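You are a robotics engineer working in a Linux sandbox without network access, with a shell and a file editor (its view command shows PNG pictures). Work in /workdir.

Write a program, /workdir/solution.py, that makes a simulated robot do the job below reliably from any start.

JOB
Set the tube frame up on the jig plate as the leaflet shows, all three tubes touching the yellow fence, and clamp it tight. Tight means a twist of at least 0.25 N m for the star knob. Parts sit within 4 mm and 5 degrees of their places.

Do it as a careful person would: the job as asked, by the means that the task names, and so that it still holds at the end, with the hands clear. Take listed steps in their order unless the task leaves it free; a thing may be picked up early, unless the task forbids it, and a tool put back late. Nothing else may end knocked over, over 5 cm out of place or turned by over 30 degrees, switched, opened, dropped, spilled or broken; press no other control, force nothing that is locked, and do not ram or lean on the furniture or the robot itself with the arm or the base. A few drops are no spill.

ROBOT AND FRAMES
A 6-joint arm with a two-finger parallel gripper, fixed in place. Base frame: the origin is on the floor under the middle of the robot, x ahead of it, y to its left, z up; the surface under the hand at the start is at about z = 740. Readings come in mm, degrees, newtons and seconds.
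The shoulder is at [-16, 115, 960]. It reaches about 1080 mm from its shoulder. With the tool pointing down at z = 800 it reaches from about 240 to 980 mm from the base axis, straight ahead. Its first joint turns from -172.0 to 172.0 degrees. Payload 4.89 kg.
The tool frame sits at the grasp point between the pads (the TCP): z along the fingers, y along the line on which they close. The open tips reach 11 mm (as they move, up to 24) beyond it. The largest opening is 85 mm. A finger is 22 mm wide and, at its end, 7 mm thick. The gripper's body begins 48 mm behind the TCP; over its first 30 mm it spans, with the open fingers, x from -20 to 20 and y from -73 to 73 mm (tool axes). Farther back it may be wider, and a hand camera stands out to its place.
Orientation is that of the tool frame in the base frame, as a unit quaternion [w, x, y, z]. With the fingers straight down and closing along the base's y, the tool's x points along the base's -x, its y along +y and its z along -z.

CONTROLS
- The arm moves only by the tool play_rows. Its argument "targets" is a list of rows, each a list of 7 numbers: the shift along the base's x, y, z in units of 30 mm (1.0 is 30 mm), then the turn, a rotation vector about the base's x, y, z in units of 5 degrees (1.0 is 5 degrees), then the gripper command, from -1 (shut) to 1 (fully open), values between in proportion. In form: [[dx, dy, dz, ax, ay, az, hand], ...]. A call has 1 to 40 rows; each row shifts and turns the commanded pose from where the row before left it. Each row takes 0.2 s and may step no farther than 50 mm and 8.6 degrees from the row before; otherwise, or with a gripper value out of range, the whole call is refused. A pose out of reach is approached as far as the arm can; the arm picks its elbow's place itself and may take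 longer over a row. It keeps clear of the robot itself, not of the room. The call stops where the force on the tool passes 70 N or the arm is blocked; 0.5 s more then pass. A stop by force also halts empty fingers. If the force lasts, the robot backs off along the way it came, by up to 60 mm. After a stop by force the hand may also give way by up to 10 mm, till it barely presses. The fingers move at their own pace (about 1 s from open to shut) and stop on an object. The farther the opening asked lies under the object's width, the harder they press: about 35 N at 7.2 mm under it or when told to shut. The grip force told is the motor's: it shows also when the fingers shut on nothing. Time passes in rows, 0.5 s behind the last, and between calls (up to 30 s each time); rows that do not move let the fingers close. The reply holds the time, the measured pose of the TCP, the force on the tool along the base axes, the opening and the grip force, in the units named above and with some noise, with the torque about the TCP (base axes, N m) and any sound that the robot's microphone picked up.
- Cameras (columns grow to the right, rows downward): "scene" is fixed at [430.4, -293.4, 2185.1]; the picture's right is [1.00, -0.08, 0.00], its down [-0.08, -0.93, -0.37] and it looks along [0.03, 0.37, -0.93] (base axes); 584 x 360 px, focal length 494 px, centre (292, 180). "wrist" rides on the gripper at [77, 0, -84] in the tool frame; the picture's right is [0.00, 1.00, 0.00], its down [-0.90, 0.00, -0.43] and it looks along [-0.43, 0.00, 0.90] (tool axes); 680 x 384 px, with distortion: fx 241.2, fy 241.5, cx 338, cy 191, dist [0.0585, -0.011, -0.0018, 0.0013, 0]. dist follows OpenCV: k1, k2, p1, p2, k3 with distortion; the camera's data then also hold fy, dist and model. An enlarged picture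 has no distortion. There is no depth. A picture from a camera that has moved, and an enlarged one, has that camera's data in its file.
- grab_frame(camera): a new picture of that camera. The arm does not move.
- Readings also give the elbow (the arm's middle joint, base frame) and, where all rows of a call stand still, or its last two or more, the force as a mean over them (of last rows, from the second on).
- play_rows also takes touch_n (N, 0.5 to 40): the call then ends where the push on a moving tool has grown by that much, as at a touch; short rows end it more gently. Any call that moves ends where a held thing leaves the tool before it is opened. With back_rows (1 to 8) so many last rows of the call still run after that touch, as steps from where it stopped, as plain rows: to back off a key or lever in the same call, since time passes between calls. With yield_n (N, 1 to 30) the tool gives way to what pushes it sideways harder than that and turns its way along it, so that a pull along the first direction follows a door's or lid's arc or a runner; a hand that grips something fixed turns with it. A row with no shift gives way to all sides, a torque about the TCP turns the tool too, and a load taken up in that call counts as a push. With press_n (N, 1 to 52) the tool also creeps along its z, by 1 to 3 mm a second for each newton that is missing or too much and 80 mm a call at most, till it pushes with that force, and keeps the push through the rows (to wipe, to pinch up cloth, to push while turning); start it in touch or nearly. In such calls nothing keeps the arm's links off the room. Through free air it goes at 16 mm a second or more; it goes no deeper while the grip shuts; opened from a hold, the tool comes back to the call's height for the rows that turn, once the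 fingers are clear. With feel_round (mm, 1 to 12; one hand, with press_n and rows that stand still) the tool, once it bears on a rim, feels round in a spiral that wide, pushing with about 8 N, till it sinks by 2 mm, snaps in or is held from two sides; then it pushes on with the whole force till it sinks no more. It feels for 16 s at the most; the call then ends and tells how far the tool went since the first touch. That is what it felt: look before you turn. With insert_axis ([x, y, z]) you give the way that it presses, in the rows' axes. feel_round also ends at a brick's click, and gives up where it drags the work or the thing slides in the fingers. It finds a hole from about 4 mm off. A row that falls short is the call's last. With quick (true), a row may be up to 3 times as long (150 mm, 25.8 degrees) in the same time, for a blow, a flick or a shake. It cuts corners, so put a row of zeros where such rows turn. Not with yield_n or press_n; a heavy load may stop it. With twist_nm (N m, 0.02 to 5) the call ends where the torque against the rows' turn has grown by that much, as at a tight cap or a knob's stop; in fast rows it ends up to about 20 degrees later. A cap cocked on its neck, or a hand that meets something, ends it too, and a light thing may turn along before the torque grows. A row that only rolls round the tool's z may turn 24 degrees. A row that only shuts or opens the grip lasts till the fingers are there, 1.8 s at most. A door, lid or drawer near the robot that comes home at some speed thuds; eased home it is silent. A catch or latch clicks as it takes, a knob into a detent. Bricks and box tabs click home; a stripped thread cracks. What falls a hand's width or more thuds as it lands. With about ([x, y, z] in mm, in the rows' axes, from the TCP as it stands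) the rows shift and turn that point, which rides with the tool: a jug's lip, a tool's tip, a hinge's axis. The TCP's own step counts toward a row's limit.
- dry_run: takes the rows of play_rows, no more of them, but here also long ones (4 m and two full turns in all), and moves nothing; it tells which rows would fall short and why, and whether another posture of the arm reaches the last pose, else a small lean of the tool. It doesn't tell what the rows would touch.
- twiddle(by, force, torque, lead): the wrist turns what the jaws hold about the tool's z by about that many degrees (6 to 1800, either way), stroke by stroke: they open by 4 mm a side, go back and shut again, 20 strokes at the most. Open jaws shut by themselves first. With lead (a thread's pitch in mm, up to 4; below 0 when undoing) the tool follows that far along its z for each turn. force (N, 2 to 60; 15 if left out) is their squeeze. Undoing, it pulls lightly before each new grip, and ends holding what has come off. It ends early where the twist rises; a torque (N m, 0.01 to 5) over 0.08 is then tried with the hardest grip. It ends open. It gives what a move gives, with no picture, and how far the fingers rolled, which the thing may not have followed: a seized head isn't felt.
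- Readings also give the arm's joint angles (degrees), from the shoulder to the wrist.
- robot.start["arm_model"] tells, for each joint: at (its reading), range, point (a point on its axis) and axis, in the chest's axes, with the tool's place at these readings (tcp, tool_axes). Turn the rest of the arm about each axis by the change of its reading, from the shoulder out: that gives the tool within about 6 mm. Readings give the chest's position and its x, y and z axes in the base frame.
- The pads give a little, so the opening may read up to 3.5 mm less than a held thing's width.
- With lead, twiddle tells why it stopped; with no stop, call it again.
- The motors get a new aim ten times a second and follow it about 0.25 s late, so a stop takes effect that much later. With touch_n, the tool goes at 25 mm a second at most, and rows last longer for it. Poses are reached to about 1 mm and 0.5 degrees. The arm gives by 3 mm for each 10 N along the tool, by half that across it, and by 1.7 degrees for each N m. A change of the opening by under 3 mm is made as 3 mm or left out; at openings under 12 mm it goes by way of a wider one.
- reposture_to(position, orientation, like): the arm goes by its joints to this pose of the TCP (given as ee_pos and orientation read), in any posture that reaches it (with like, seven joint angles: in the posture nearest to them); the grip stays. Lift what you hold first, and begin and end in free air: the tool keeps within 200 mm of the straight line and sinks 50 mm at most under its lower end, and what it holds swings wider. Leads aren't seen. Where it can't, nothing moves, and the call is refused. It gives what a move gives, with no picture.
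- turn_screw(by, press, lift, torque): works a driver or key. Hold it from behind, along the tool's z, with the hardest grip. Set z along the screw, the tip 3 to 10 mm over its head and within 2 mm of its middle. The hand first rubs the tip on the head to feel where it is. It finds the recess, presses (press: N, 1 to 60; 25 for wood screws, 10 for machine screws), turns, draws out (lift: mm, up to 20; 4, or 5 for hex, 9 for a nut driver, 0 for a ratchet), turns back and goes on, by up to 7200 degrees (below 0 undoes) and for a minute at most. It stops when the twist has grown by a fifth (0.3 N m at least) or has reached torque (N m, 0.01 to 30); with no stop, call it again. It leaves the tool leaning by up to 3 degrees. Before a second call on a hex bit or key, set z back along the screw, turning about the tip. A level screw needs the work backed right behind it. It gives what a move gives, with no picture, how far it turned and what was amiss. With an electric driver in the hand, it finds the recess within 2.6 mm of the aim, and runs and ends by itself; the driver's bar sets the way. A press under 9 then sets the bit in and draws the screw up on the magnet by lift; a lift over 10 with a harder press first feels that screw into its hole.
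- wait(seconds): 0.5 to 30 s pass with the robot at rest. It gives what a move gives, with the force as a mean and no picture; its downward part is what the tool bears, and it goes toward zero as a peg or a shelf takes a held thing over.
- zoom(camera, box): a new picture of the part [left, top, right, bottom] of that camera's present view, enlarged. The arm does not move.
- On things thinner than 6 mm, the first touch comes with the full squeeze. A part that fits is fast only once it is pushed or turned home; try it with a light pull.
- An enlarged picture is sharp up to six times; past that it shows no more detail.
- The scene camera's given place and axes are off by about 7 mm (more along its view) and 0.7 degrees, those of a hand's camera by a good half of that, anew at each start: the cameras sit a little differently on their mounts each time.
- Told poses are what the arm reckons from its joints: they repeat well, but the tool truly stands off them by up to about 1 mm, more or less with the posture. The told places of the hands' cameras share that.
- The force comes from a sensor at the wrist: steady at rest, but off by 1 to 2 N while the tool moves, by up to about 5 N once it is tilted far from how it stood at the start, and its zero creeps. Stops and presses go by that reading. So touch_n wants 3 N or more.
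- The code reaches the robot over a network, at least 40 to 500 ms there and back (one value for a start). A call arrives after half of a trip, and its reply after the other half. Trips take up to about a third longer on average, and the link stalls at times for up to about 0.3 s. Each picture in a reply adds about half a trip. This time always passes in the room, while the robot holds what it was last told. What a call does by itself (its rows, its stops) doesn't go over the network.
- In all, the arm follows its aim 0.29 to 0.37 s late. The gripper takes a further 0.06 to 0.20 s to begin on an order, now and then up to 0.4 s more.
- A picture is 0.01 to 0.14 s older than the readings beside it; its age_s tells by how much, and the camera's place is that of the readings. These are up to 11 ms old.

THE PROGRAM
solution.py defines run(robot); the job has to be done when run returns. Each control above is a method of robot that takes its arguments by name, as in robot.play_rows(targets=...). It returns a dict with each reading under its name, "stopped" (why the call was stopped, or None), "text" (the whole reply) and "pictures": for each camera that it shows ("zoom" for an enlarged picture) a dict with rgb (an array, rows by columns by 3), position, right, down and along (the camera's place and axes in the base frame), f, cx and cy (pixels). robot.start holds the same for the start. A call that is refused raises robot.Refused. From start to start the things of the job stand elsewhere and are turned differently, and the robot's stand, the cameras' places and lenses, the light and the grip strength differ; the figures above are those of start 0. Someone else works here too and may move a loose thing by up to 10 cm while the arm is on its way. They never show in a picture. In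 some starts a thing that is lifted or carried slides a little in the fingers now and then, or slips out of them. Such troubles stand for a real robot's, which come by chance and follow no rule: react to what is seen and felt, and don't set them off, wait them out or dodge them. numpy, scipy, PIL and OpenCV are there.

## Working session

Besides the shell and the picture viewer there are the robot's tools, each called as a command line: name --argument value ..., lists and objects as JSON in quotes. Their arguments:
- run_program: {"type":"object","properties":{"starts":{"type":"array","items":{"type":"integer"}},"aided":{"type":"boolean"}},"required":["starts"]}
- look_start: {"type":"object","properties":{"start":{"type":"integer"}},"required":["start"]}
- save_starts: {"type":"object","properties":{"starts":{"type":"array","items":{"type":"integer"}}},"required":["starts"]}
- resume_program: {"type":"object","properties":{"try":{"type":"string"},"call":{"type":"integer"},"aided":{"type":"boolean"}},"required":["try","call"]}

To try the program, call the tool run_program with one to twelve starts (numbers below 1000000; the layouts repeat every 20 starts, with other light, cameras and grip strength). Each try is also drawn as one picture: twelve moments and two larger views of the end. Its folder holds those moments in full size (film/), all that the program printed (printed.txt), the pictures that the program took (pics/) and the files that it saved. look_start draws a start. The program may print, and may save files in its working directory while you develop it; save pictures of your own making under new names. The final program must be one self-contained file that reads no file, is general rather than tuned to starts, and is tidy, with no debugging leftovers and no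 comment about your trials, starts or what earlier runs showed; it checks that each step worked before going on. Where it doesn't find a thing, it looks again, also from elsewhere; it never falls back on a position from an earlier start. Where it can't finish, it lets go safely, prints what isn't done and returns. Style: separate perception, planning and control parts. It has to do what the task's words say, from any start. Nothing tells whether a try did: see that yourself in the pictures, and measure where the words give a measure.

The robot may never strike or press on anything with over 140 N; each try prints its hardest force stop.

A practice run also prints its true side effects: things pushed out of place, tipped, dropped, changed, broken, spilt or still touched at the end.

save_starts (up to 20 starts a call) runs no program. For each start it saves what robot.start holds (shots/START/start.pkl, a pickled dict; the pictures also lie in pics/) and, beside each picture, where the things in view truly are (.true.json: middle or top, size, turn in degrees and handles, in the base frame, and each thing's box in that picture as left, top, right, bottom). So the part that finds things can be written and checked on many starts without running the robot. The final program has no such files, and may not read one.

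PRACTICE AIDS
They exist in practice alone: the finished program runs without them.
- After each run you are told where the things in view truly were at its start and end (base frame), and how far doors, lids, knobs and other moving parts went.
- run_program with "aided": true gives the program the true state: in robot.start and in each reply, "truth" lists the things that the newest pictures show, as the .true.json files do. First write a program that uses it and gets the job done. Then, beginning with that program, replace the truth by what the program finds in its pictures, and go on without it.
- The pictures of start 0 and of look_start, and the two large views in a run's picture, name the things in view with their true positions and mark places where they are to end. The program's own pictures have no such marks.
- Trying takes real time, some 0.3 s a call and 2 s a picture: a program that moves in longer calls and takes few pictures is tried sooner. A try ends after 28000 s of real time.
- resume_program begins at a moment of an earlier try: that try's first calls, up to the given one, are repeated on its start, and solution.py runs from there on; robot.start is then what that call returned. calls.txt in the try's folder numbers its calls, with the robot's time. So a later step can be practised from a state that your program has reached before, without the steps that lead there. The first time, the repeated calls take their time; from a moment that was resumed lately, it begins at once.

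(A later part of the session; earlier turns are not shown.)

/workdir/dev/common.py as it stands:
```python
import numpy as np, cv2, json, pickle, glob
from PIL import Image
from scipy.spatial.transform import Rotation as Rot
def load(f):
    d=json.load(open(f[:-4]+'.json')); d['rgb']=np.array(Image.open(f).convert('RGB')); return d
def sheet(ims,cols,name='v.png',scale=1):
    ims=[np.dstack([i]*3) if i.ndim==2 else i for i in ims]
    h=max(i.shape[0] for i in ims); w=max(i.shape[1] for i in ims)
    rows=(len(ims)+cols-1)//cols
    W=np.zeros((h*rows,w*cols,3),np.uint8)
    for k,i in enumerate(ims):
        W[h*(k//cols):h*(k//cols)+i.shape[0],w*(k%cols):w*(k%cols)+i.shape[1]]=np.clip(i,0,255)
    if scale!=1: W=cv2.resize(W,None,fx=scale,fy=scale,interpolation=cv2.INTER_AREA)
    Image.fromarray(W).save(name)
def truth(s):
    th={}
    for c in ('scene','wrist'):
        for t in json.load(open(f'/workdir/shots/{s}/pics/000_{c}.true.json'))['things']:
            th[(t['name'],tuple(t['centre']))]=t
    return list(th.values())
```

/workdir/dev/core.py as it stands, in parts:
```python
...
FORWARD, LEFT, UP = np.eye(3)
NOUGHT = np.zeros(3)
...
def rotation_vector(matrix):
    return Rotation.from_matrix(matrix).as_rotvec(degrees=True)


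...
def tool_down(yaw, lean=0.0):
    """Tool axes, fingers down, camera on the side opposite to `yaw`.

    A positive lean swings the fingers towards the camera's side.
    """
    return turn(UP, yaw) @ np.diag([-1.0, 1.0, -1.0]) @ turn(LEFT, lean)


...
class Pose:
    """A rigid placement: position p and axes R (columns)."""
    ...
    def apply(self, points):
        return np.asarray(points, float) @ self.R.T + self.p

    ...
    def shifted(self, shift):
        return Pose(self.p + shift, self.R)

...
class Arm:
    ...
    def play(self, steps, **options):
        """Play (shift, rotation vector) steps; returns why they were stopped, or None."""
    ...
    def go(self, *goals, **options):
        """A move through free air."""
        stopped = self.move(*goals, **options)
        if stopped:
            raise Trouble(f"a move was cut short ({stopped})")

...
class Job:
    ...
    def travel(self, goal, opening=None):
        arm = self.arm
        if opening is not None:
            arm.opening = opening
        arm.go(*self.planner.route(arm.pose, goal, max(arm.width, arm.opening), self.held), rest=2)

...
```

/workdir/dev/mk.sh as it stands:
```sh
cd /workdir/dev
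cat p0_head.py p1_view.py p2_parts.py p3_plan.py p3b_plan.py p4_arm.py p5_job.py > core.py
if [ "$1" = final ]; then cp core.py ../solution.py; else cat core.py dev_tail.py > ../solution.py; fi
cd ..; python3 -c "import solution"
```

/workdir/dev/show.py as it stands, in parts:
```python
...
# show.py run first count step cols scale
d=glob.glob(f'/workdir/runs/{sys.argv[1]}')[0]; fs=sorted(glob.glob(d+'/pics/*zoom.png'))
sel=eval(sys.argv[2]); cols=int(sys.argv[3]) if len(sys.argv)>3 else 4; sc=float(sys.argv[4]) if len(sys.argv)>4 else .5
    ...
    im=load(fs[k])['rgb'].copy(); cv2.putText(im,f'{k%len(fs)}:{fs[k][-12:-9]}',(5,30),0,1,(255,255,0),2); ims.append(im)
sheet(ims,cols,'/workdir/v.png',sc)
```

run_program --starts '[0,1,3,5,8,9]'

```text
start 0: the program ran to its end; ended at 472 s after 247 calls; force stops 0; side effects: none; picture: runs/016_start0/film.png
truly, at the start (base frame, mm): stop pin middle [685.0, 338.0, 759.0], turned 86.0 degrees; stop pin middle [890.0, 190.0, 759.0], turned -139.0 degrees; stop pin middle [531.0, 5.0, 759.0], turned 137.0 degrees; stop pin middle [727.0, 54.0, 759.0], turned -31.0 degrees; long square tube middle [278.0, 616.0, 755.0], turned 35.0 degrees; long square tube middle [356.0, 430.0, 755.0], turned 33.0 degrees; short square tube middle [504.0, 452.0, 755.0], turned 48.0 degrees; clamp bar middle [805.0, -52.0, 747.0], turned 118.0 degrees; star knob middle [630.0, -73.0, 755.0], turned -168.0 degrees; leaflet middle [785.0, 515.0, 873.0], turned -44.0 degrees
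truly, at the end (base frame, mm): stop pin middle [424.0, 219.0, 769.0], turned 80.0 degrees; stop pin middle [637.0, 290.0, 769.0], turned -124.0 degrees; stop pin middle [566.0, 361.0, 769.0], turned 176.0 degrees; stop pin middle [495.0, 148.0, 769.0], turned -11.0 degrees; long square tube middle [471.0, 212.0, 779.0], turned -45.0 degrees; long square tube middle [573.0, 315.0, 779.0], turned -45.0 degrees; short square tube middle [464.0, 319.0, 794.0], turned 44.0 degrees; clamp bar middle [805.0, -52.0, 747.0], turned 118.0 degrees; star knob middle [630.0, -73.0, 755.0], turned -168.0 degrees
0.1 -0. ] 0.0 0.97
[206] shut 30.0 35.2
[206] ref [-0.  -0.   0.9] [-0.  -0.1 -0. ] 0.97
[208] held [-0.   0.  -0.1] [ 0.  -0.2  0. ] 0.93 0.5 30.0
[213] held [-0.   0.1 -0.3] [ 0.  -0.2  0.2] 0.92 0.6 30.0
[215] settled [-0.1  -0.19 -0.  ] [ 0.03  0.26 -0.08]
[218] lowered True -0.1 [-0.1 -0.6  0.4]
[221] pins True [-31.2  72.4  15.2] yaw 0.2 tilt 0.5 [-0.9 -1.2  0.5]
[222] fence True [-36.7  72.   15.6] yaw -0.0 tilt 0.2 [ 0.9 -1.1 -1.3]
[225] left [-36.7  72.   15.6] yaw -0.0 tilt 0.2
[225] == step 5 long tube call 139
[232] inspect long tube [-459.5   76.3   -9. ] yaw 79.7 tilt 0.0 0.96 free [-459.3   76.    -9.6] yaw 79.6 tilt 1.3 0.83
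[236] confirm [ 0.1 -0.1 -0. ] -0.0 0.98
[240] confirm [ 0. -0. -0.] -0.0 0.98
[242] shut 30.0 35.5
[242] ref [-0.   0.1  0.9] [0.  0.1 0. ] 0.96
[243] held [-0.   0.  -0.4] [ 0.  -0.1  0. ] 0.93 0.7 30.0
[249] held [-0.   0.1 -0. ] [0.  0.3 0.2] 0.92 0.7 30.0
[251] settled [ 0.65  0.4  -0.  ] [ 0.45  0.19 -0.08]
[254] lowered True -0.4 [ 0.3 -1.   0.5]
[256] pins False [-30.6 -73.8  15.6] yaw 0.2 tilt 0.5 [ 4.6  3.8 -2.7]
[258] fence True [-36.6 -73.2  16. ] yaw 0.1 tilt 0.6 [11.  15.1 -0.5]
[261] left [-36.6 -73.2  16. ] yaw 0.1 tilt 0.6
[261] == step 6 short tube call 163
[268] inspect short tube [-183.8  121.2   -9. ] yaw 93.0 tilt 0.0 0.96 free [-183.8  121.3   -9.4] yaw 93.0 tilt 0.2 0.78
[272] confirm [ 0.   0.2 -0. ] 0.0 0.98
[276] confirm [ 0.1 -0.5 -0. ] -0.0 0.92
[278] shut 30.0 34.4
[278] ref [-0.  -0.1  0.4] [-0.  -0.5 -0. ] 0.91
[280] held [0.  0.  0.2] [ 0.  -0.1  0. ] 0.91 0.3 30.0
[283] held [-0.   0.2 -0.1] [0.  0.  0.1] 0.86 0.4 30.0
[286] settled [ 0.23 -0.15  0.1 ] [ 0.05 -0.1   0.02]
[287] lowered True 29.3 [ 0.6 -0.4 -1.4]
[292] felt round 11.2 [ 1.  -0.7  2.9]  it sank and bears again, or is held from t
[292] TROUBLE the short tube stops 11 mm over its place
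[295] left [-117.4   -1.6   26.2] yaw 89.5 tilt 8.6
[295] == step 6 short tube call 185
[304] TROUBLE the short tube is no longer where it was
[309] == step 6 short tube call 191
[326] survey [('st', 0.92), ('cl', 0.83)]
[326] TROUBLE no short tube is to be seen
[347] == step 6 short tube call 205
[365] survey [('st', 0.96), ('cl', 0.85)]
[365] TROUBLE no short tube is to be seen
[386] == step 6 short tube call 219
[405] survey [('st', 0.96), ('cl', 0.95), ('st', 0.6)]
[405] TROUBLE no short tube is to be seen
[429] == step 6 short tube call 233
[448] survey [('st', 0.93), ('cl', 0.83), ('st', 0.61)]
[448] TROUBLE no short tube is to be seen

start 1: the program crashed; ended at 465 s after 257 calls; force stops 0; side effects: fj bar is still touched; picture: runs/016_start1/film.png
truly, at the start (base frame, mm): stop pin middle [669.0, 222.0, 765.0], turned -60.0 degrees; stop pin middle [854.0, 108.0, 759.0], turned -13.0 degrees; stop pin middle [837.0, 339.0, 759.0], turned -119.0 degrees; stop pin middle [787.0, 113.0, 759.0], turned 22.0 degrees; long square tube middle [452.0, 618.0, 755.0], turned -134.0 degrees; long square tube middle [421.0, 690.0, 755.0], turned 52.0 degrees; short square tube middle [256.0, 707.0, 755.0], turned -140.0 degrees; clamp bar middle [756.0, 400.0, 747.0], turned 137.0 degrees; star knob middle [719.0, 166.0, 755.0], turned -8.0 degrees
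truly, at the end (base frame, mm): stop pin middle [495.0, 431.0, 769.0], turned -34.0 degrees; stop pin middle [707.0, 502.0, 769.0], turned -42.0 degrees; stop pin middle [636.0, 573.0, 769.0], turned 53.0 degrees; long square tube middle [541.0, 423.0, 779.0], turned 135.0 degrees; long square tube middle [644.0, 527.0, 779.0], turned -45.0 degrees; short square tube middle [533.0, 535.0, 779.0], turned -135.0 degrees; clamp bar middle [619.0, 448.0, 801.0], turned 134.0 degrees; star knob middle [719.0, 166.0, 755.0], turned -8.0 degrees; leaflet middle [901.0, 658.0, 873.0], turned -49.0 degrees
ld [-0.   0.1  0.1] [ 0.  -0.2  0. ] 0.8 0.4 30.0
[333] settled [ 0.03  0.04 -0.1 ] [-0.17  0.42  0.17]
[337] lowered True 0.1 [ 0.4 -0.1 -0.2]
[339] fence True [-1.218e+02 -1.000e-01  1.550e+01] yaw 90.0 tilt 0.6 [ 0.9 -0.7 -1.2]
[342] left [-1.218e+02 -1.000e-01  1.550e+01] yaw 90.0 tilt 0.6
[350] pressed True -0.2 [-1.  -0.1  0.1]
[360] pressed True -0.6 [-0.1  0.9 -0.2]
[371] pressed True 0.2 [ 1.  -0.6 -0.1]
[381] pressed True 0.2 [ 0.8 -0.5  0. ]
[391] pressed True 0.5 [ 0.4 -0.6  0.3]
[396] == step 7 clamp bar call 227
[402] inspect clamp bar [132.2  62.6 -17. ] yaw 91.9 tilt 0.0 0.96 free [132.3  62.7 -17.6] yaw 92.0 tilt 0.2 0.43
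[421] == step 7 clamp bar call 237
[426] inspect clamp bar [129.8 113.  -17. ] yaw 92.0 tilt 0.0 0.97 free [129.8 113.1 -17. ] yaw 91.9 tilt 0.6 0.59
[430] confirm [-0.3 -0.1  0. ] 0.0 0.98
[435] confirm [-0.3 -0.3  0. ] -0.0 0.99
[436] shut 24.9 42.8
[436] ref [-0.   0.1 -0.5] [0.  0.1 0.1] 0.94
[438] held [-0.  0.  0.] [0.  0.1 0. ] 0.96 0.2 24.9
[442] held [-0.   0.   0.5] [-0.   0.  -0.1] 0.96 0.5 24.9
[445] settled [ 1.01  0.6  -0.2 ] [ 0.32  0.13 -0.09]
[446] lowered True 24.7 [-1.   0.2 -4.4]
Traceback (most recent call last):
  File "solution.py", line 1619, in run
    Job(Counting(robot)).run()
    ~~~~~~~~~~~~~~~~~~~~~~~~^^
  File "solution.py", line 1565, in run
    self.work()
    ~~~~~~~~~^^
  File "solution.py", line 1574, in work
    self.do(todo[0])
    ~~~~~~~^^^^^^^^^
  File "solution.py", line 1614, in _dev_do
    dump_state(self); self.say('== step', STEPS.index(step), step.shape.name, 'call', self.robot.n); _do(self, step)
                                                                                                     ~~~^^^^^^^^^^^^
  File "solution.py", line 1539, in do
    bench.mounted[step] = seat(plan.goal)
                          ~~~~^^^^^^^^^^^
  File "solution.py", line 1512, in seat_bar
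    self.lower(goal, rim=STUD_HEIGHT - TUBE_SIDE)
    ~~~~~~~~~~^^^^^^^^^^^^^^^^^^^^^^^^^^^^^^^^^^^
  File "solution.py", line 1438, in lower
    self.say("felt round", round(self.height_over(goal), 1), arm.force, arm.reply["stopped"][17:60])
                                                                        ~~~~~~~~~~~~~~~~~~~~^^^^^^^
TypeError: 'NoneType' object is not subscriptable

start 3: the program ran to its end; ended at 698 s after 314 calls; force stops 0; side effects: none; picture: runs/016_start3/film.png
truly, at the start (base frame, mm): stop pin middle [293.0, 323.0, 759.0], turned 38.0 degrees; stop pin middle [634.0, 427.0, 759.0], turned -96.0 degrees; stop pin middle [673.0, 54.0, 759.0], turned 53.0 degrees; stop pin middle [527.0, 565.0, 759.0], turned -87.0 degrees; long square tube middle [107.0, 614.0, 755.0], turned -148.0 degrees; long square tube middle [308.0, 600.0, 755.0], turned -124.0 degrees; short square tube middle [262.0, 776.0, 755.0], turned 118.0 degrees; clamp bar middle [622.0, 126.0, 747.0], turned 121.0 degrees; star knob middle [380.0, 271.0, 755.0], turned -43.0 degrees
truly, at the end (base frame, mm): stop pin middle [389.0, 325.0, 769.0], turned 42.0 degrees; stop pin middle [318.0, 395.0, 769.0], turned -78.0 degrees; stop pin middle [460.0, 538.0, 769.0], turned 112.0 degrees; stop pin middle [531.0, 467.0, 769.0], turned -98.0 degrees; long square tube middle [364.0, 388.0, 779.0], turned 135.0 degrees; long square tube middle [467.0, 491.0, 779.0], turned 135.0 degrees; short square tube middle [356.0, 501.0, 779.0], turned 45.0 degrees; clamp bar middle [442.0, 413.0, 801.0], turned 135.0 degrees; star knob middle [442.0, 414.0, 823.0], turned -71.0 degrees; leaflet middle [734.0, 593.0, 873.0], turned -37.0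 degrees
  -0.8   0.52] [-0.4   0.26 -0.1 ]
[362] lowered True 0.2 [-0.4 -0.5 -0.5]
[364] fence True [-1.223e+02  1.000e-01  1.550e+01] yaw 90.0 tilt 0.4 [ 0.8 -1.8 -1. ]
[367] left [-1.223e+02  1.000e-01  1.550e+01] yaw 90.0 tilt 0.4
[376] pressed True -0.7 [-1.  -1.6 -0.5]
[385] pressed True -0.0 [ 0.8  0.4 -1.5]
[396] pressed True -0.5 [ 0.6 -1.7 -0.7]
[406] pressed True -0.7 [ 1.2 -1.6 -0.5]
[416] pressed True -0.6 [ 0.1 -1.  -0.3]
[422] == step 7 clamp bar call 242
[428] inspect clamp bar [331.6 -76.2 -17. ] yaw 75.9 tilt 0.0 0.92 free [331.8 -76.2 -17.5] yaw 75.8 tilt 1.7 0.91
[432] confirm [-0.1 -0.1 -0. ] 0.1 0.94
[436] confirm [-0.1 -0.  -0. ] 0.0 0.78
[438] shut 24.8 34.1
[438] ref [-0.1 -0.3  0.9] [-0.  -0.3  0.1] 0.93
[440] held [-0.  -0.2  0.3] [-0.  -0.2 -0. ] 0.96 0.7 24.8
[445] held [-0.  -0.2 -0.2] [-0.   0.1 -0. ] 0.94 0.5 24.8
[447] settled [ 0.14 -0.04  0.1 ] [-0.18 -0.2  -0.21]
[450] lowered True 0.1 [ 0.  -0.3 -4.3]
[454] left [-0.3 -0.5 37.1] yaw 89.8 tilt 0.1
[456] == step 8 star knob call 265
[462] inspect star knob [  57.7 -144.5   -0.5] yaw 61.4 tilt 0.0 0.96 free [  57.7 -144.4   -0.9] yaw 61.5 tilt 2.0 0.91
[466] confirm [ 0.2  0.3 -0. ] -0.3 0.77
[470] confirm [-0.4 -0.4 -0. ] -2.0 0.84
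[472] shut 37.2 33.6
[472] ref [-0.2 -0.2  0.9] [ 0.  -1.1 -0.2] 0.63
[474] held [-0.8 -0.2  0.2] [ 0.   1.2 -0.1] 0.54 1.2 37.2
[478] held [-0.6 -0.2  0.1] [ 0.   0.2 -0.1] 0.64 0.7 37.2
[480] settled [-0.04 -0.39  0.5 ] [-0.1   0.1  -0.23]
[482] lowered True 0.1 [-0.2  0.3  0.1]
[485] left [ 279.8 -100.9   -0.4] yaw 44.8 tilt 0.1
[488] == step 8 star knob call 288
[494] inspect star knob [ 281.  -100.8   -0.5] yaw 45.0 tilt 0.0 0.98 free [ 281.  -100.8   -1.2] yaw 45.0 tilt 0.1 0.98
[498] confirm [-0.1  0.  -0. ] -0.2 0.94
[502] confirm [-0.1  0.2 -0. ] -0.0 0.91
[504] shut 37.2 34.0
[504] ref [-0.  -0.1  0.3] [ 0.  0. -0.] 0.49
[505] held [-0.  -0.1 -0.3] [ 0.   0.  -0.1] 0.47 0.3 37.2
[510] held [-0.  -0.1  0.4] [ 0.  0. -0.] 0.38 0.4 37.2
[513] settled [-0.19 -0.37 -0.1 ] [0.38 0.46 0.17]
[514] stud True 9.000203917507065 [-0.3  0.  -0.7]
[573] 6.6979406331690825 ['fingers rolled: 870.0', 'strokes: 6'] [-0.5  0.6 92.4] yaw 105.0 tilt 179.7
[643] 4.69830379483335 ['fingers rolled: 900.0', 'strokes: 6'] [-1.1  0.7 90.4] yaw 105.5 tilt 179.6
[693] 3.4937921232399276 ['fingers rolled: 405.0', 'strokes: 5', 'stopped: the twist at the wrist rose to the torque asked for'] [-0.5  0.5 89.2] yaw -84.8 tilt 179.3
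[696] left [-0.4  0.3 71. ] yaw 95.4 tilt 0.8

start 5: the program ran to its end; ended at 329 s after 167 calls; force stops 0; side effects: none; picture: runs/016_start5/film.png
truly, at the start (base frame, mm): stop pin middle [784.0, 177.0, 752.0], turned -134.0 degrees; stop pin middle [632.0, 200.0, 759.0], turned 76.0 degrees; stop pin middle [880.0, 426.0, 759.0], turned 143.0 degrees; stop pin middle [904.0, 71.0, 759.0], turned 81.0 degrees; long square tube middle [549.0, 613.0, 755.0], turned -137.0 degrees; long square tube middle [378.0, 602.0, 755.0], turned 59.0 degrees; short square tube middle [492.0, 753.0, 755.0], turned -28.0 degrees; clamp bar middle [878.0, 284.0, 747.0], turned -51.0 degrees; star knob middle [818.0, 100.0, 755.0], turned -134.0 degrees
truly, at the end (base frame, mm): stop pin middle [601.0, 326.0, 769.0], turned 2.0 degrees; stop pin middle [672.0, 538.0, 769.0], turned 93.0 degrees; stop pin middle [530.0, 396.0, 769.0], turned 159.0 degrees; stop pin middle [743.0, 467.0, 769.0], turned 109.0 degrees; long square tube middle [462.0, 614.0, 755.0], turned -136.0 degrees; long square tube middle [378.0, 602.0, 755.0], turned 59.0 degrees; short square tube middle [492.0, 753.0, 755.0], turned -28.0 degrees; clamp bar middle [878.0, 284.0, 747.0], turned -51.0 degrees; star knob middle [818.0, 100.0, 755.0], turned -134.0 degrees; leaflet middle [823.0, 702.0, 873.0], turned -50.0 degrees
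stop pin [150.9 168.1   2. ] yaw 43.5 tilt 0.0 0.97 free [150.9 167.8   2.6] yaw 37.5 tilt 0.6 0.96
[160] confirm [0.4 0.  0. ] -2.0 0.99
[166] confirm [0.3 0.2 0. ] -2.9 0.93
[168] shut 24.9 41.8
[168] ref [ 0.6  0.1 -1. ] [-0.  -1.8  0. ] 0.51
[170] held [ 0.1  0.  -0.1] [-0.   0.6 -0. ] 0.53 0.3 24.9
[177] held [ 1.5 -0.  -1.4] [ 0.  -5.9 -0. ] 0.57 3.7 24.9
[181] settled [-0.08 -0.09  0.39] [ 0.18 -0.2   0.22]
[183] lowered True 3.4 [-0.1  0.1 -5.2]
[187] left [-74.3 -99.5  15.4] yaw 60.2 tilt 0.8
[187] == step 3 stop pin call 92
[196] inspect stop pin [267.  -75.1 -11.5] yaw 162.1 tilt 90.0 0.92 free [266.9 -75.2 -11.2] yaw 95.0 tilt 90.6 0.88
[202] confirm [ 0.1 -0.2 -0. ] -2.3 0.99
[208] confirm [-0.   0.2 -0. ] 8.4 0.94
[210] shut 24.3 41.5
[210] ref [ 0.3  0.  -0. ] [-0.   0.9  0. ] 0.72
[213] held [-0.4  0.1 -0. ] [-0.  -0.3  0. ] 0.68 0.5 24.3
[221] held [-0.6  0.1  0.2] [-0.  -0.8  0. ] 0.63 0.9 24.3
[224] settled [-0.01 -0.25  0.37] [ 0.26 -0.21 -0.08]
[227] lowered True 0.4 [-0.4  0.2  0.2]
[230] left [  25.2 -100.1   12.4] yaw 59.9 tilt 0.3
[230] == step 4 long tube call 113
[237] inspect long tube [-215.    66.5   -9. ] yaw 88.4 tilt 0.0 0.98 free [-215.    66.5   -9. ] yaw 88.4 tilt 0.1 0.98
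[242] confirm [2.7 3.9 0. ] -1.2 0.1
[242] TROUBLE the long tube is no longer where it was
[246] == step 4 long tube call 121
[252] TROUBLE the long tube is no longer where it was
[257] == step 4 long tube call 127
[263] inspect long tube [-328.1  -62.4   -9. ] yaw 103.8 tilt 0.0 0.95 free [-328.   -62.3   -9. ] yaw 103.8 tilt 0.6 0.9
[268] confirm [-0.  -0.2 -0. ] 0.0 0.91
[272] TROUBLE the fingers met something on their way down to the long tube
[276] == step 4 long tube call 137
[281] inspect long tube [-328.1  -62.5   -9. ] yaw 103.8 tilt 0.0 0.95 free [-327.9  -62.4   -8.9] yaw 103.8 tilt 0.6 0.91
[286] confirm [-0.2  0.2 -0. ] -0.0 0.96
[290] TROUBLE the fingers met something on their way down to the long tube
[293] == step 4 long tube call 147
[299] inspect long tube [-328.2  -62.6   -9. ] yaw 103.8 tilt 0.0 0.95 free [-328.1  -62.5   -9.4] yaw 103.8 tilt 0.6 0.97
[303] confirm [-0.   0.4 -0. ] 0.0 0.95
[308] TROUBLE the fingers met something on their way down to the long tube
[311] == step 4 long tube call 157
[317] inspect long tube [-328.   -62.5   -9. ] yaw 103.8 tilt 0.0 0.97 free [-327.9  -62.4   -9.1] yaw 103.8 tilt 0.4 0.94
[321] confirm [-0.2  0.4 -0. ] 0.0 0.98
[325] TROUBLE the fingers met something on their way down to the long tube

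start 8: the program ran to its end; ended at 584 s after 340 calls; force stops 0; side effects: none; picture: runs/016_start8/film.png
truly, at the start (base frame, mm): stop pin middle [684.0, 150.0, 759.0], turned 121.0 degrees; stop pin middle [591.0, 215.0, 759.0], turned 19.0 degrees; stop pin middle [406.0, 213.0, 759.0], turned -35.0 degrees; stop pin middle [699.0, 324.0, 753.0], turned 28.0 degrees; long square tube middle [448.0, 579.0, 755.0], turned 28.0 degrees; long square tube middle [322.0, 576.0, 755.0], turned 41.0 degrees; short square tube middle [303.0, 737.0, 755.0], turned 141.0 degrees; clamp bar middle [834.0, 154.0, 747.0], turned 56.0 degrees; star knob middle [710.0, 44.0, 755.0], turned -28.0 degrees
truly, at the end (base frame, mm): stop pin middle [530.0, 467.0, 769.0], turned 150.0 degrees; stop pin middle [388.0, 325.0, 769.0], turned 101.0 degrees; stop pin middle [601.0, 397.0, 769.0], turned -12.0 degrees; stop pin middle [459.0, 255.0, 769.0], turned -79.0 degrees; long square tube middle [435.0, 317.0, 779.0], turned -45.0 degrees; long square tube middle [538.0, 421.0, 779.0], turned -45.0 degrees; short square tube middle [427.0, 430.0, 779.0], turned 45.0 degrees; clamp bar middle [513.0, 344.0, 801.0], turned 135.0 degrees; star knob middle [681.0, 94.0, 759.0], turned 37.0 degrees; torch nozzle middle [979.0, -215.0, 843.0], turned -45.0 degrees
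.1 tilt 0.4
[333] == step 6 short tube call 204
[340] inspect short tube [-426.1  130.8   -9. ] yaw 6.5 tilt 0.0 0.95 free [-426.1  130.9   -9.5] yaw 6.5 tilt 0.1 0.96
[346] confirm [ 0.2 -0.4 -0. ] -0.0 0.92
[350] confirm [ 0.  0. -0.] 0.0 0.91
[351] shut 30.0 20.7
[351] ref [-0.  -0.   0.1] [-0.   0.  -0.1] 0.88
[353] held [-0.  -0.1  0.5] [-0.  -0.6 -0.1] 0.82 1.2 30.0
[359] held [-0.1  0.1 -0.3] [0.  0.1 0.1] 0.79 0.4 30.0
[361] settled [-0.24  0.29  0.4 ] [0.11 0.16 0.31]
[364] lowered True -0.1 [-0.5  0.6  0.4]
[367] fence True [-121.7   -0.2   15.4] yaw -90.1 tilt 0.3 [ 0.1 -0.4 -0.8]
[370] left [-121.7   -0.2   15.4] yaw -90.1 tilt 0.3
[378] pressed True -0.0 [-1.5 -0.5  0.1]
[387] pressed True -1.3 [ 0.5  1.3 -0.9]
[398] pressed True 0.0 [ 0.4 -0.7 -0.6]
[408] pressed True 0.2 [ 0.2 -0.6 -0.2]
[418] pressed True -0.1 [ 0.4 -0.7 -0.1]
[424] == step 7 clamp bar call 249
[429] inspect clamp bar [360.6  93.5 -17. ] yaw -169.3 tilt 0.0 0.93 free [360.7  93.7 -17.8] yaw -169.3 tilt 0.7 0.97
[433] confirm [-0.1  0.  -0. ] 0.0 0.87
[437] confirm [ 0.2 -0.  -0. ] -0.0 0.92
[439] shut 24.8 20.6
[439] ref [0.  0.3 0.7] [ 0.  -0.2  0. ] 0.9
[440] held [ 0.   0.1 -0.2] [0.  0.1 0. ] 0.98 0.3 24.8
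[445] held [-0.1 -0.1 -0.4] [-0.  0.  0.] 0.98 0.4 24.8
[448] settled [-0.17  0.05 -0.1 ] [ 0.14 -0.12 -0.41]
[451] lowered True -0.0 [-0.6  0.3 -3.6]
[454] left [-0.2  0.2 37. ] yaw -90.5 tilt 0.2
[457] == step 8 star knob call 272
[463] inspect star knob [350.8 -71.3  -0.5] yaw 77.6 tilt 0.0 0.99 free [350.8 -71.3  -0.8] yaw 77.5 tilt 0.9 0.97
[467] confirm [ 0.2  0.2 -0. ] 0.1 0.96
[471] confirm [-0.  0. -0.] 0.1 0.94
[472] shut 37.6 20.8
[472] ref [-0.   0.2  0.2] [-0.   0.   0.1] 0.47
[474] held [-0.   0.2  0.2] [-0.   0.   0.1] 0.5 0.3 37.6
[476] TROUBLE a move was cut short (stopped in row 6: the held thing left the tool; the commanded pose is now the measured one)
[479] left [179.3 -36.8  78.8] yaw 105.7 tilt 0.5
[479] == step 8 star knob call 288
[487] inspect star knob [303.5 -58.5  -5.5] yaw 81.4 tilt 90.0 0.95 free [303.9 -58.4  -6.1] yaw 81.5 tilt 89.8 0.55
[494] TROUBLE the star knob is no longer where it was
[497] == step 8 star knob call 298
[513] survey [('st', 0.95), ('st', 0.61)]
[531] TROUBLE the star knob is no longer where it was
[534] == step 8 star knob call 316
[542] TROUBLE the star knob is no longer where it was
[546] == step 8 star knob call 322
[563] survey [('st', 0.94), ('st', 0.56)]
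[580] TROUBLE the star knob is no longer where it was

start 9: the program ran to its end; ended at 655 s after 266 calls; force stops 0; side effects: none; picture: runs/016_start9/film.png
truly, at the start (base frame, mm): stop pin middle [553.0, 580.0, 759.0], turned -110.0 degrees; stop pin middle [409.0, 297.0, 759.0], turned 126.0 degrees; stop pin middle [466.0, 232.0, 759.0], turned -7.0 degrees; stop pin middle [511.0, 309.0, 759.0], turned -164.0 degrees; long square tube middle [401.0, 632.0, 755.0], turned 50.0 degrees; long square tube middle [224.0, 569.0, 755.0], turned 56.0 degrees; short square tube middle [246.0, 773.0, 755.0], turned 105.0 degrees; clamp bar middle [673.0, 185.0, 747.0], turned 164.0 degrees; star knob middle [808.0, 390.0, 755.0], turned -88.0 degrees
truly, at the end (base frame, mm): stop pin middle [566.0, 503.0, 769.0], turned -129.0 degrees; stop pin middle [495.0, 573.0, 769.0], turned 146.0 degrees; stop pin middle [353.0, 431.0, 769.0], turned 30.0 degrees; stop pin middle [424.0, 361.0, 769.0], turned -155.0 degrees; long square tube middle [400.0, 424.0, 779.0], turned 135.0 degrees; long square tube middle [503.0, 527.0, 779.0], turned -45.0 degrees; short square tube middle [390.0, 535.0, 779.0], turned 45.0 degrees; clamp bar middle [477.0, 450.0, 801.0], turned 135.0 degrees; star knob middle [477.0, 449.0, 823.0], turned -134.0 degrees; leaflet middle [743.0, 686.0, 873.0], turned -46.0 degrees
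0. ] 0.0 0.98
[303] confirm [-0.2 -0.  -0. ] 0.0 0.91
[306] shut 30.0 32.6
[306] ref [-0.   0.2  0.2] [ 0.   0.1 -0. ] 0.87
[308] held [-0.   0.   0.1] [ 0.  -0.3 -0. ] 0.92 0.4 30.0
[313] held [0.  0.1 1. ] [ 0.  -1.4 -0.1] 0.81 2.4 30.0
[316] settled [-0.04  0.46 -0.47] [-0.05 -0.11 -0.13]
[319] lowered True 0.0 [ 0.5 -0.5  0.3]
[322] fence True [-121.7    0.    15.5] yaw 90.1 tilt 0.5 [ 0.4 -1.1 -0.4]
[325] left [-121.7    0.    15.5] yaw 90.1 tilt 0.5
[334] pressed True -0.4 [-1.  -0.5 -0.6]
[344] pressed True -0.5 [1.2 0.4 0.3]
[356] pressed True 0.7 [ 1.7 -1.2 -0.4]
[366] pressed True 0.6 [ 1.1 -1.2  0.4]
[377] pressed True 0.5 [ 2.1 -0.4  0.2]
[383] == step 7 clamp bar call 205
[390] inspect clamp bar [325.7 -48.6 -17. ] yaw 118.9 tilt 0.0 0.96 free [325.8 -48.5 -17. ] yaw 118.8 tilt 1.9 0.96
[396] confirm [0. 0. 0.] 0.0 0.0
[396] TROUBLE the clamp bar is no longer where it was
[399] == step 7 clamp bar call 213
[407] inspect clamp bar [381.  -63.5 -17. ] yaw 122.0 tilt 0.0 0.95 free [381.  -63.7 -16.9] yaw 122.1 tilt 0.4 0.93
[415] inspect clamp bar [380.8 -63.8 -17. ] yaw 122.0 tilt 0.0 0.96 free [380.8 -63.9 -16.9] yaw 122.1 tilt 1.0 0.94
[421] confirm [-0.2  0.1  0. ] 0.0 0.99
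[426] confirm [ 0.3 -0.   0. ] -0.0 1.0
[428] shut 24.8 32.6
[428] ref [-0.   0.2  0.2] [0.  0.1 0. ] 0.9
[430] held [ 0.1  0.  -0.2] [-0.  0.  0.] 0.9 0.2 24.8
[436] held [ 0.1  0.1 -0.2] [ 0.   0.2 -0.1] 0.92 0.4 24.8
[439] settled [-0.17  0.4   0.2 ] [0.06 0.02 0.16]
[442] lowered True 0.1 [ 0.6  0.3 -2.9]
[445] left [-0.3  0.3 37.1] yaw 90.2 tilt 0.1
[448] == step 8 star knob call 240
[455] inspect star knob [276.2 191.8  -0.5] yaw 77.3 tilt 0.0 0.96 free [276.3 192.1  -1.1] yaw 77.7 tilt 2.6 0.95
[458] confirm [ 0.1  0.2 -0. ] 0.1 0.97
[463] confirm [-0.1 -0.1 -0. ] -0.0 0.96
[465] shut 37.2 32.5
[465] ref [-0.   0.1 -0.6] [-0.   0.   0.1] 0.45
[468] held [-0.   0.1 -0.2] [-0.   0.   0.1] 0.41 0.2 37.2
[473] held [-0.   0.1  0. ] [-0.   0.   0.1] 0.33 0.2 37.2
[476] settled [-0.18  0.04 -0.7 ] [0.43 0.15 0.04]
[478] stud True 9.000362332073223 [0.4 0.2 1.2]
[545] 6.301195510620801 ['fingers rolled: 1050.0', 'strokes: 7'] [ 0.6  0.1 92.4] yaw 104.2 tilt 179.4
[612] 3.604517447550279 ['fingers rolled: 900.0', 'strokes: 6'] [ 0.3 -0.5 89.7] yaw 103.6 tilt 179.0
[649] 2.7014727202268887 ['fingers rolled: 230.0', 'strokes: 4', 'stopped: the twist at the wrist rose to the torque asked for'] [ 0.3  0.1 88.8] yaw -87.2 tilt 179.2
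[652] left [ 0.5 -0.2 70.2] yaw 93.0 tilt 0.8
```

```bash
cd /workdir/runs; for d in 016_start*; do echo "#### $d"; grep "TROUBLE\|felt\|Error\|strokes\|survey" $d/printed.txt | cut -c1-230; done
```

```text
#### 016_start0
[41] survey [('st', 0.98), ('lo', 0.97), ('st', 0.97), ('sh', 0.95), ('st', 0.94), ('lo', 0.93), ('cl', 0.92), ('st', 0.91), ('st', 0.89)]
[96] felt round -0.2 [-1.1  1.2 -0.1]  it sank and bears again, or is held from t
[128] felt round -0.3 [0.  0.  0.5]  it sank and bears again, or is held from t
[292] felt round 11.2 [ 1.  -0.7  2.9]  it sank and bears again, or is held from t
[292] TROUBLE the short tube stops 11 mm over its place
[304] TROUBLE the short tube is no longer where it was
[326] survey [('st', 0.92), ('cl', 0.83)]
[326] TROUBLE no short tube is to be seen
[365] survey [('st', 0.96), ('cl', 0.85)]
[365] TROUBLE no short tube is to be seen
[405] survey [('st', 0.96), ('cl', 0.95), ('st', 0.6)]
[405] TROUBLE no short tube is to be seen
[448] survey [('st', 0.93), ('cl', 0.83), ('st', 0.61)]
[448] TROUBLE no short tube is to be seen
#### 016_start1
[44] survey [('lo', 0.96), ('st', 0.95), ('sh', 0.95), ('st', 0.94), ('st', 0.94), ('st', 0.94), ('lo', 0.92), ('st', 0.81), ('st', 0.76), ('st', 0.62)]
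[116] TROUBLE a move was cut short (stopped in row 9: the held thing left the tool; the commanded pose is now the measured one)
[183] felt round -6.2 [0.4 0.5 1.1]  it sank and bears again, or is held from t
    self.say("felt round", round(self.height_over(goal), 1), arm.force, arm.reply["stopped"][17:60])
TypeError: 'NoneType' object is not subscriptable
#### 016_start3
[42] survey [('lo', 0.98), ('cl', 0.98), ('st', 0.97), ('st', 0.96), ('sh', 0.95), ('lo', 0.94), ('st', 0.93), ('st', 0.93), ('st', 0.83)]
[100] felt round -0.1 [-0.5 -1.3 -0.7]  it sank and bears again, or is held from t
[201] felt round 0.1 [-0.4 -0.1  0.5]  it sank and bears again, or is held from t
[260] TROUBLE a move was cut short (stopped in row 4: the held thing left the tool; the commanded pose is now the measured one)
[321] TROUBLE a move was cut short (stopped in row 8: the held thing left the tool; the commanded pose is now the measured one)
[573] 6.6979406331690825 ['fingers rolled: 870.0', 'strokes: 6'] [-0.5  0.6 92.4] yaw 105.0 tilt 179.7
[643] 4.69830379483335 ['fingers rolled: 900.0', 'strokes: 6'] [-1.1  0.7 90.4] yaw 105.5 tilt 179.6
[693] 3.4937921232399276 ['fingers rolled: 405.0', 'strokes: 5', 'stopped: the twist at the wrist rose to the torque asked for'] [-0.5  0.5 89.2] yaw -84.8 tilt 179.3
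#### 016_start5
[52] survey [('st', 0.96), ('sh', 0.96), ('st', 0.96), ('cl', 0.93), ('st', 0.93), ('lo', 0.93), ('st', 0.91), ('lo', 0.91), ('st', 0.83)]
[242] TROUBLE the long tube is no longer where it was
[252] TROUBLE the long tube is no longer where it was
[272] TROUBLE the fingers met something on their way down to the long tube
[290] TROUBLE the fingers met something on their way down to the long tube
[308] TROUBLE the fingers met something on their way down to the long tube
[325] TROUBLE the fingers met something on their way down to the long tube
#### 016_start8
[42] survey [('lo', 0.98), ('cl', 0.97), ('st', 0.96), ('lo', 0.96), ('st', 0.95), ('st', 0.95), ('sh', 0.95), ('st', 0.94), ('st', 0.81)]
[92] felt round -0.0 [-0.2  1.2  0.9]  it sank and bears again, or is held from t
[160] felt round 0.2 [-0.8  0.7  0.7]  it sank and bears again, or is held from t
[217] TROUBLE a move was cut short (stopped in row 5: the held thing left the tool; the commanded pose is now the measured one)
[476] TROUBLE a move was cut short (stopped in row 6: the held thing left the tool; the commanded pose is now the measured one)
[494] TROUBLE the star knob is no longer where it was
[513] survey [('st', 0.95), ('st', 0.61)]
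[531] TROUBLE the star knob is no longer where it was
[542] TROUBLE the star knob is no longer where it was
[563] survey [('st', 0.94), ('st', 0.56)]
[580] TROUBLE the star knob is no longer where it was
#### 016_start9
[48] survey [('st', 0.98), ('cl', 0.97), ('st', 0.97), ('st', 0.96), ('st', 0.96), ('lo', 0.96), ('sh', 0.92), ('st', 0.9), ('lo', 0.88), ('st', 0.59)]
[396] TROUBLE the clamp bar is no longer where it was
[545] 6.301195510620801 ['fingers rolled: 1050.0', 'strokes: 7'] [ 0.6  0.1 92.4] yaw 104.2 tilt 179.4
[612] 3.604517447550279 ['fingers rolled: 900.0', 'strokes: 6'] [ 0.3 -0.5 89.7] yaw 103.6 tilt 179.0
[649] 2.7014727202268887 ['fingers rolled: 230.0', 'strokes: 4', 'stopped: the twist at the wrist rose to the torque asked for'] [ 0.3  0.1 88.8] yaw -87.2 tilt 179.2
```

```bash
cd /workdir/dev && cat > show2.py <<'E'
from common import *
import sys
# show2.py cols scale run:t0:t1[:step] ...   pictures by robot time
ims=[]
for a in sys.argv[3:]:
    r,t0,t1,*st=a.split(':'); d=f'/workdir/runs/{r}'; fs=sorted(glob.glob(d+'/pics/*zoom.png'))
    ts=[float(l.split()[1]) for l in open(d+'/calls.txt') if 'zoom' in l][-len(fs):]
    for f,t in [(f,t) for f,t in zip(fs,ts) if float(t0)<=t<=float(t1)][::int(st[0]) if st else 1]:
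        im=load(f)['rgb'].copy(); cv2.putText(im,f'{r[-7:]} {t:.0f}s {f[-12:-9]}',(5,30),0,.9,(255,255,0),2); ims.append(im)
sheet(ims,int(sys.argv[1]),'/workdir/v.png',float(sys.argv[2]))
E
python3 show2.py 3 0.66 016_start0:282:304 016_start1:441:446 016_start5:250:264 016_start8:483:493
```

```text
(no output)
```

View /workdir/v.png

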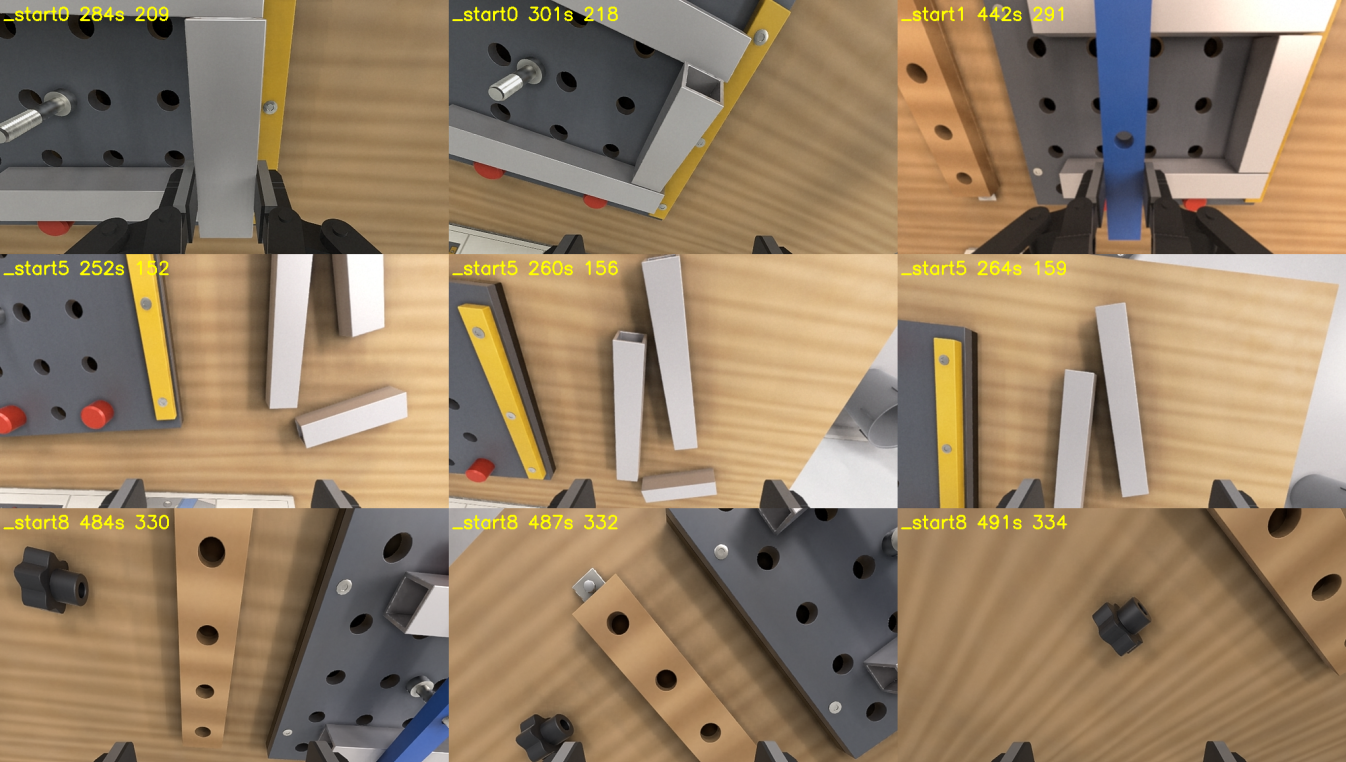

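```bash
cd /workdir/dev && echo "016_start1 237" > resume.txt && cat > hook.py <<'E'
arm=job.arm; jig=job.bench.jig
g=Pose(jig.apply([-40,0,140]),tool_down(jig.yaw+90))
def err(tag,g): print(tag,(arm.pose.p-g.p).round(1),rotation_vector(arm.pose.R@g.R.T).round(2))
job.travel(g); err('arr',g)
for k in range(2): arm.play([(NOUGHT,NOUGHT)]*2); err('still',g)
for k in range(4): arm.go(g); err('corr',g)
for k in range(3):
    p=arm.pose; arm.play([(FORWARD*.4,NOUGHT),(NOUGHT,NOUGHT)]); err('x+.4',p)
for k in range(3):
    p=arm.pose; arm.play([(-FORWARD*.4,NOUGHT),(NOUGHT,NOUGHT)]); err('x-.4',p)
for k in range(5):
    g=g.shifted(-UP*3); arm.go(g); err('down',g)
for k in range(3):
    p=arm.pose; arm.play([(-UP*3,NOUGHT),(NOUGHT,NOUGHT)]); err('rel',p)
E
sh mk.sh
```

```text
(no output)
```

resume_program --try "016_start1" --call 237

```text
start 1: the program crashed; ended at 423 s after 1 calls; force stops 0; side effects: none; picture: runs/017_start1/film.png
truly, at the start (base frame, mm): stop pin middle [669.0, 222.0, 765.0], turned -60.0 degrees; stop pin middle [854.0, 108.0, 759.0], turned -13.0 degrees; stop pin middle [837.0, 339.0, 759.0], turned -119.0 degrees; stop pin middle [787.0, 113.0, 759.0], turned 22.0 degrees; long square tube middle [452.0, 618.0, 755.0], turned -134.0 degrees; long square tube middle [421.0, 690.0, 755.0], turned 52.0 degrees; short square tube middle [256.0, 707.0, 755.0], turned -140.0 degrees; clamp bar middle [756.0, 400.0, 747.0], turned 137.0 degrees; star knob middle [719.0, 166.0, 755.0], turned -8.0 degrees
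truly, at the end (base frame, mm): stop pin middle [495.0, 431.0, 769.0], turned -34.0 degrees; stop pin middle [565.0, 360.0, 769.0], turned 106.0 degrees; stop pin middle [707.0, 502.0, 769.0], turned -42.0 degrees; stop pin middle [636.0, 573.0, 769.0], turned 53.0 degrees; long square tube middle [541.0, 423.0, 779.0], turned 135.0 degrees; long square tube middle [644.0, 527.0, 779.0], turned -45.0 degrees; short square tube middle [533.0, 535.0, 779.0], turned -135.0 degrees; clamp bar middle [790.0, 437.0, 747.0], turned 137.0 degrees; star knob middle [719.0, 166.0, 755.0], turned -8.0 degrees; leaflet middle [901.0, 658.0, 873.0], turned -49.0 degrees
Traceback (most recent call last):
  File "solution.py", line 1626, in run
    exec(open('/workdir/dev/hook.py').read(), globals(), dict(job=job))
    ~~~~^^^^^^^^^^^^^^^^^^^^^^^^^^^^^^^^^^^^^^^^^^^^^^^^^^^^^^^^^^^^^^^
  File "<string>", line 4, in <module>
  File "<string>", line 3, in err
NameError: name 'arm' is not defined. Did you mean: 'Arm'?
```

```bash
cd /workdir/dev && sed -i "s/globals(), dict(job=job))/{**globals(), 'job': job})/" dev_tail.py && sh mk.sh
```

```text
(no output)
```

resume_program --try "016_start1" --call 237

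```text
start 1: the program ran to its end; ended at 445 s after 21 calls; force stops 0; side effects: none; picture: runs/018_start1/film.png
truly, at the start (base frame, mm): stop pin middle [669.0, 222.0, 765.0], turned -60.0 degrees; stop pin middle [854.0, 108.0, 759.0], turned -13.0 degrees; stop pin middle [837.0, 339.0, 759.0], turned -119.0 degrees; stop pin middle [787.0, 113.0, 759.0], turned 22.0 degrees; long square tube middle [452.0, 618.0, 755.0], turned -134.0 degrees; long square tube middle [421.0, 690.0, 755.0], turned 52.0 degrees; short square tube middle [256.0, 707.0, 755.0], turned -140.0 degrees; clamp bar middle [756.0, 400.0, 747.0], turned 137.0 degrees; star knob middle [719.0, 166.0, 755.0], turned -8.0 degrees
truly, at the end (base frame, mm): stop pin middle [495.0, 431.0, 769.0], turned -34.0 degrees; stop pin middle [565.0, 360.0, 769.0], turned 106.0 degrees; stop pin middle [707.0, 502.0, 769.0], turned -42.0 degrees; stop pin middle [636.0, 573.0, 769.0], turned 53.0 degrees; long square tube middle [541.0, 423.0, 779.0], turned 135.0 degrees; long square tube middle [644.0, 527.0, 779.0], turned -45.0 degrees; short square tube middle [533.0, 535.0, 779.0], turned -135.0 degrees; clamp bar middle [790.0, 437.0, 747.0], turned 137.0 degrees; star knob middle [719.0, 166.0, 755.0], turned -8.0 degrees; leaflet middle [901.0, 658.0, 873.0], turned -49.0 degrees
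arr [ 0.8  0.5 -0.2] [-0.02 -0.26 -0.45]
still [ 0.7  0.5 -0.3] [-0.02 -0.26 -0.45]
still [ 0.7  0.5 -0.3] [-0.02 -0.26 -0.45]
corr [ 0.2 -0.5 -0.1] [-0.06 -0.15  0.17]
corr [-0.3 -0.2  0.2] [0.12 0.3  0.02]
corr [-0.1  0.9 -0.1] [-0.02 -0.26  0.13]
corr [ 0.6 -0.3  0.1] [0.12 0.3  0.13]
x+.4 [ 0.1 -0.1  0. ] [0. 0. 0.]
x+.4 [0.  0.1 0. ] [0. 0. 0.]
x+.4 [ 1.1 -0.3  0. ] [0. 0. 0.]
x-.4 [-1.1  0.3  0. ] [0. 0. 0.]
x-.4 [0. 0. 0.] [0. 0. 0.]
x-.4 [0. 0. 0.] [0. 0. 0.]
down [-0.7 -0.1 -0.2] [-0.02 -0.26  0.17]
down [ 0.6 -0.3  0.7] [-0.06 -0.15 -0.45]
down [-0.4 -0.  -0.6] [0.12 0.3  0.13]
down [-0.6 -0.1  0.4] [-0.06 -0.15  0.02]
down [ 0.2  0.7 -0.7] [-0.06 -0.15  0.02]
rel [ 0.2 -0.3 -2.9] [0. 0. 0.]
rel [-0.1  0.  -2.8] [0. 0. 0.]
rel [ 0.1  0.2 -2.9] [0. 0. 0.]
```

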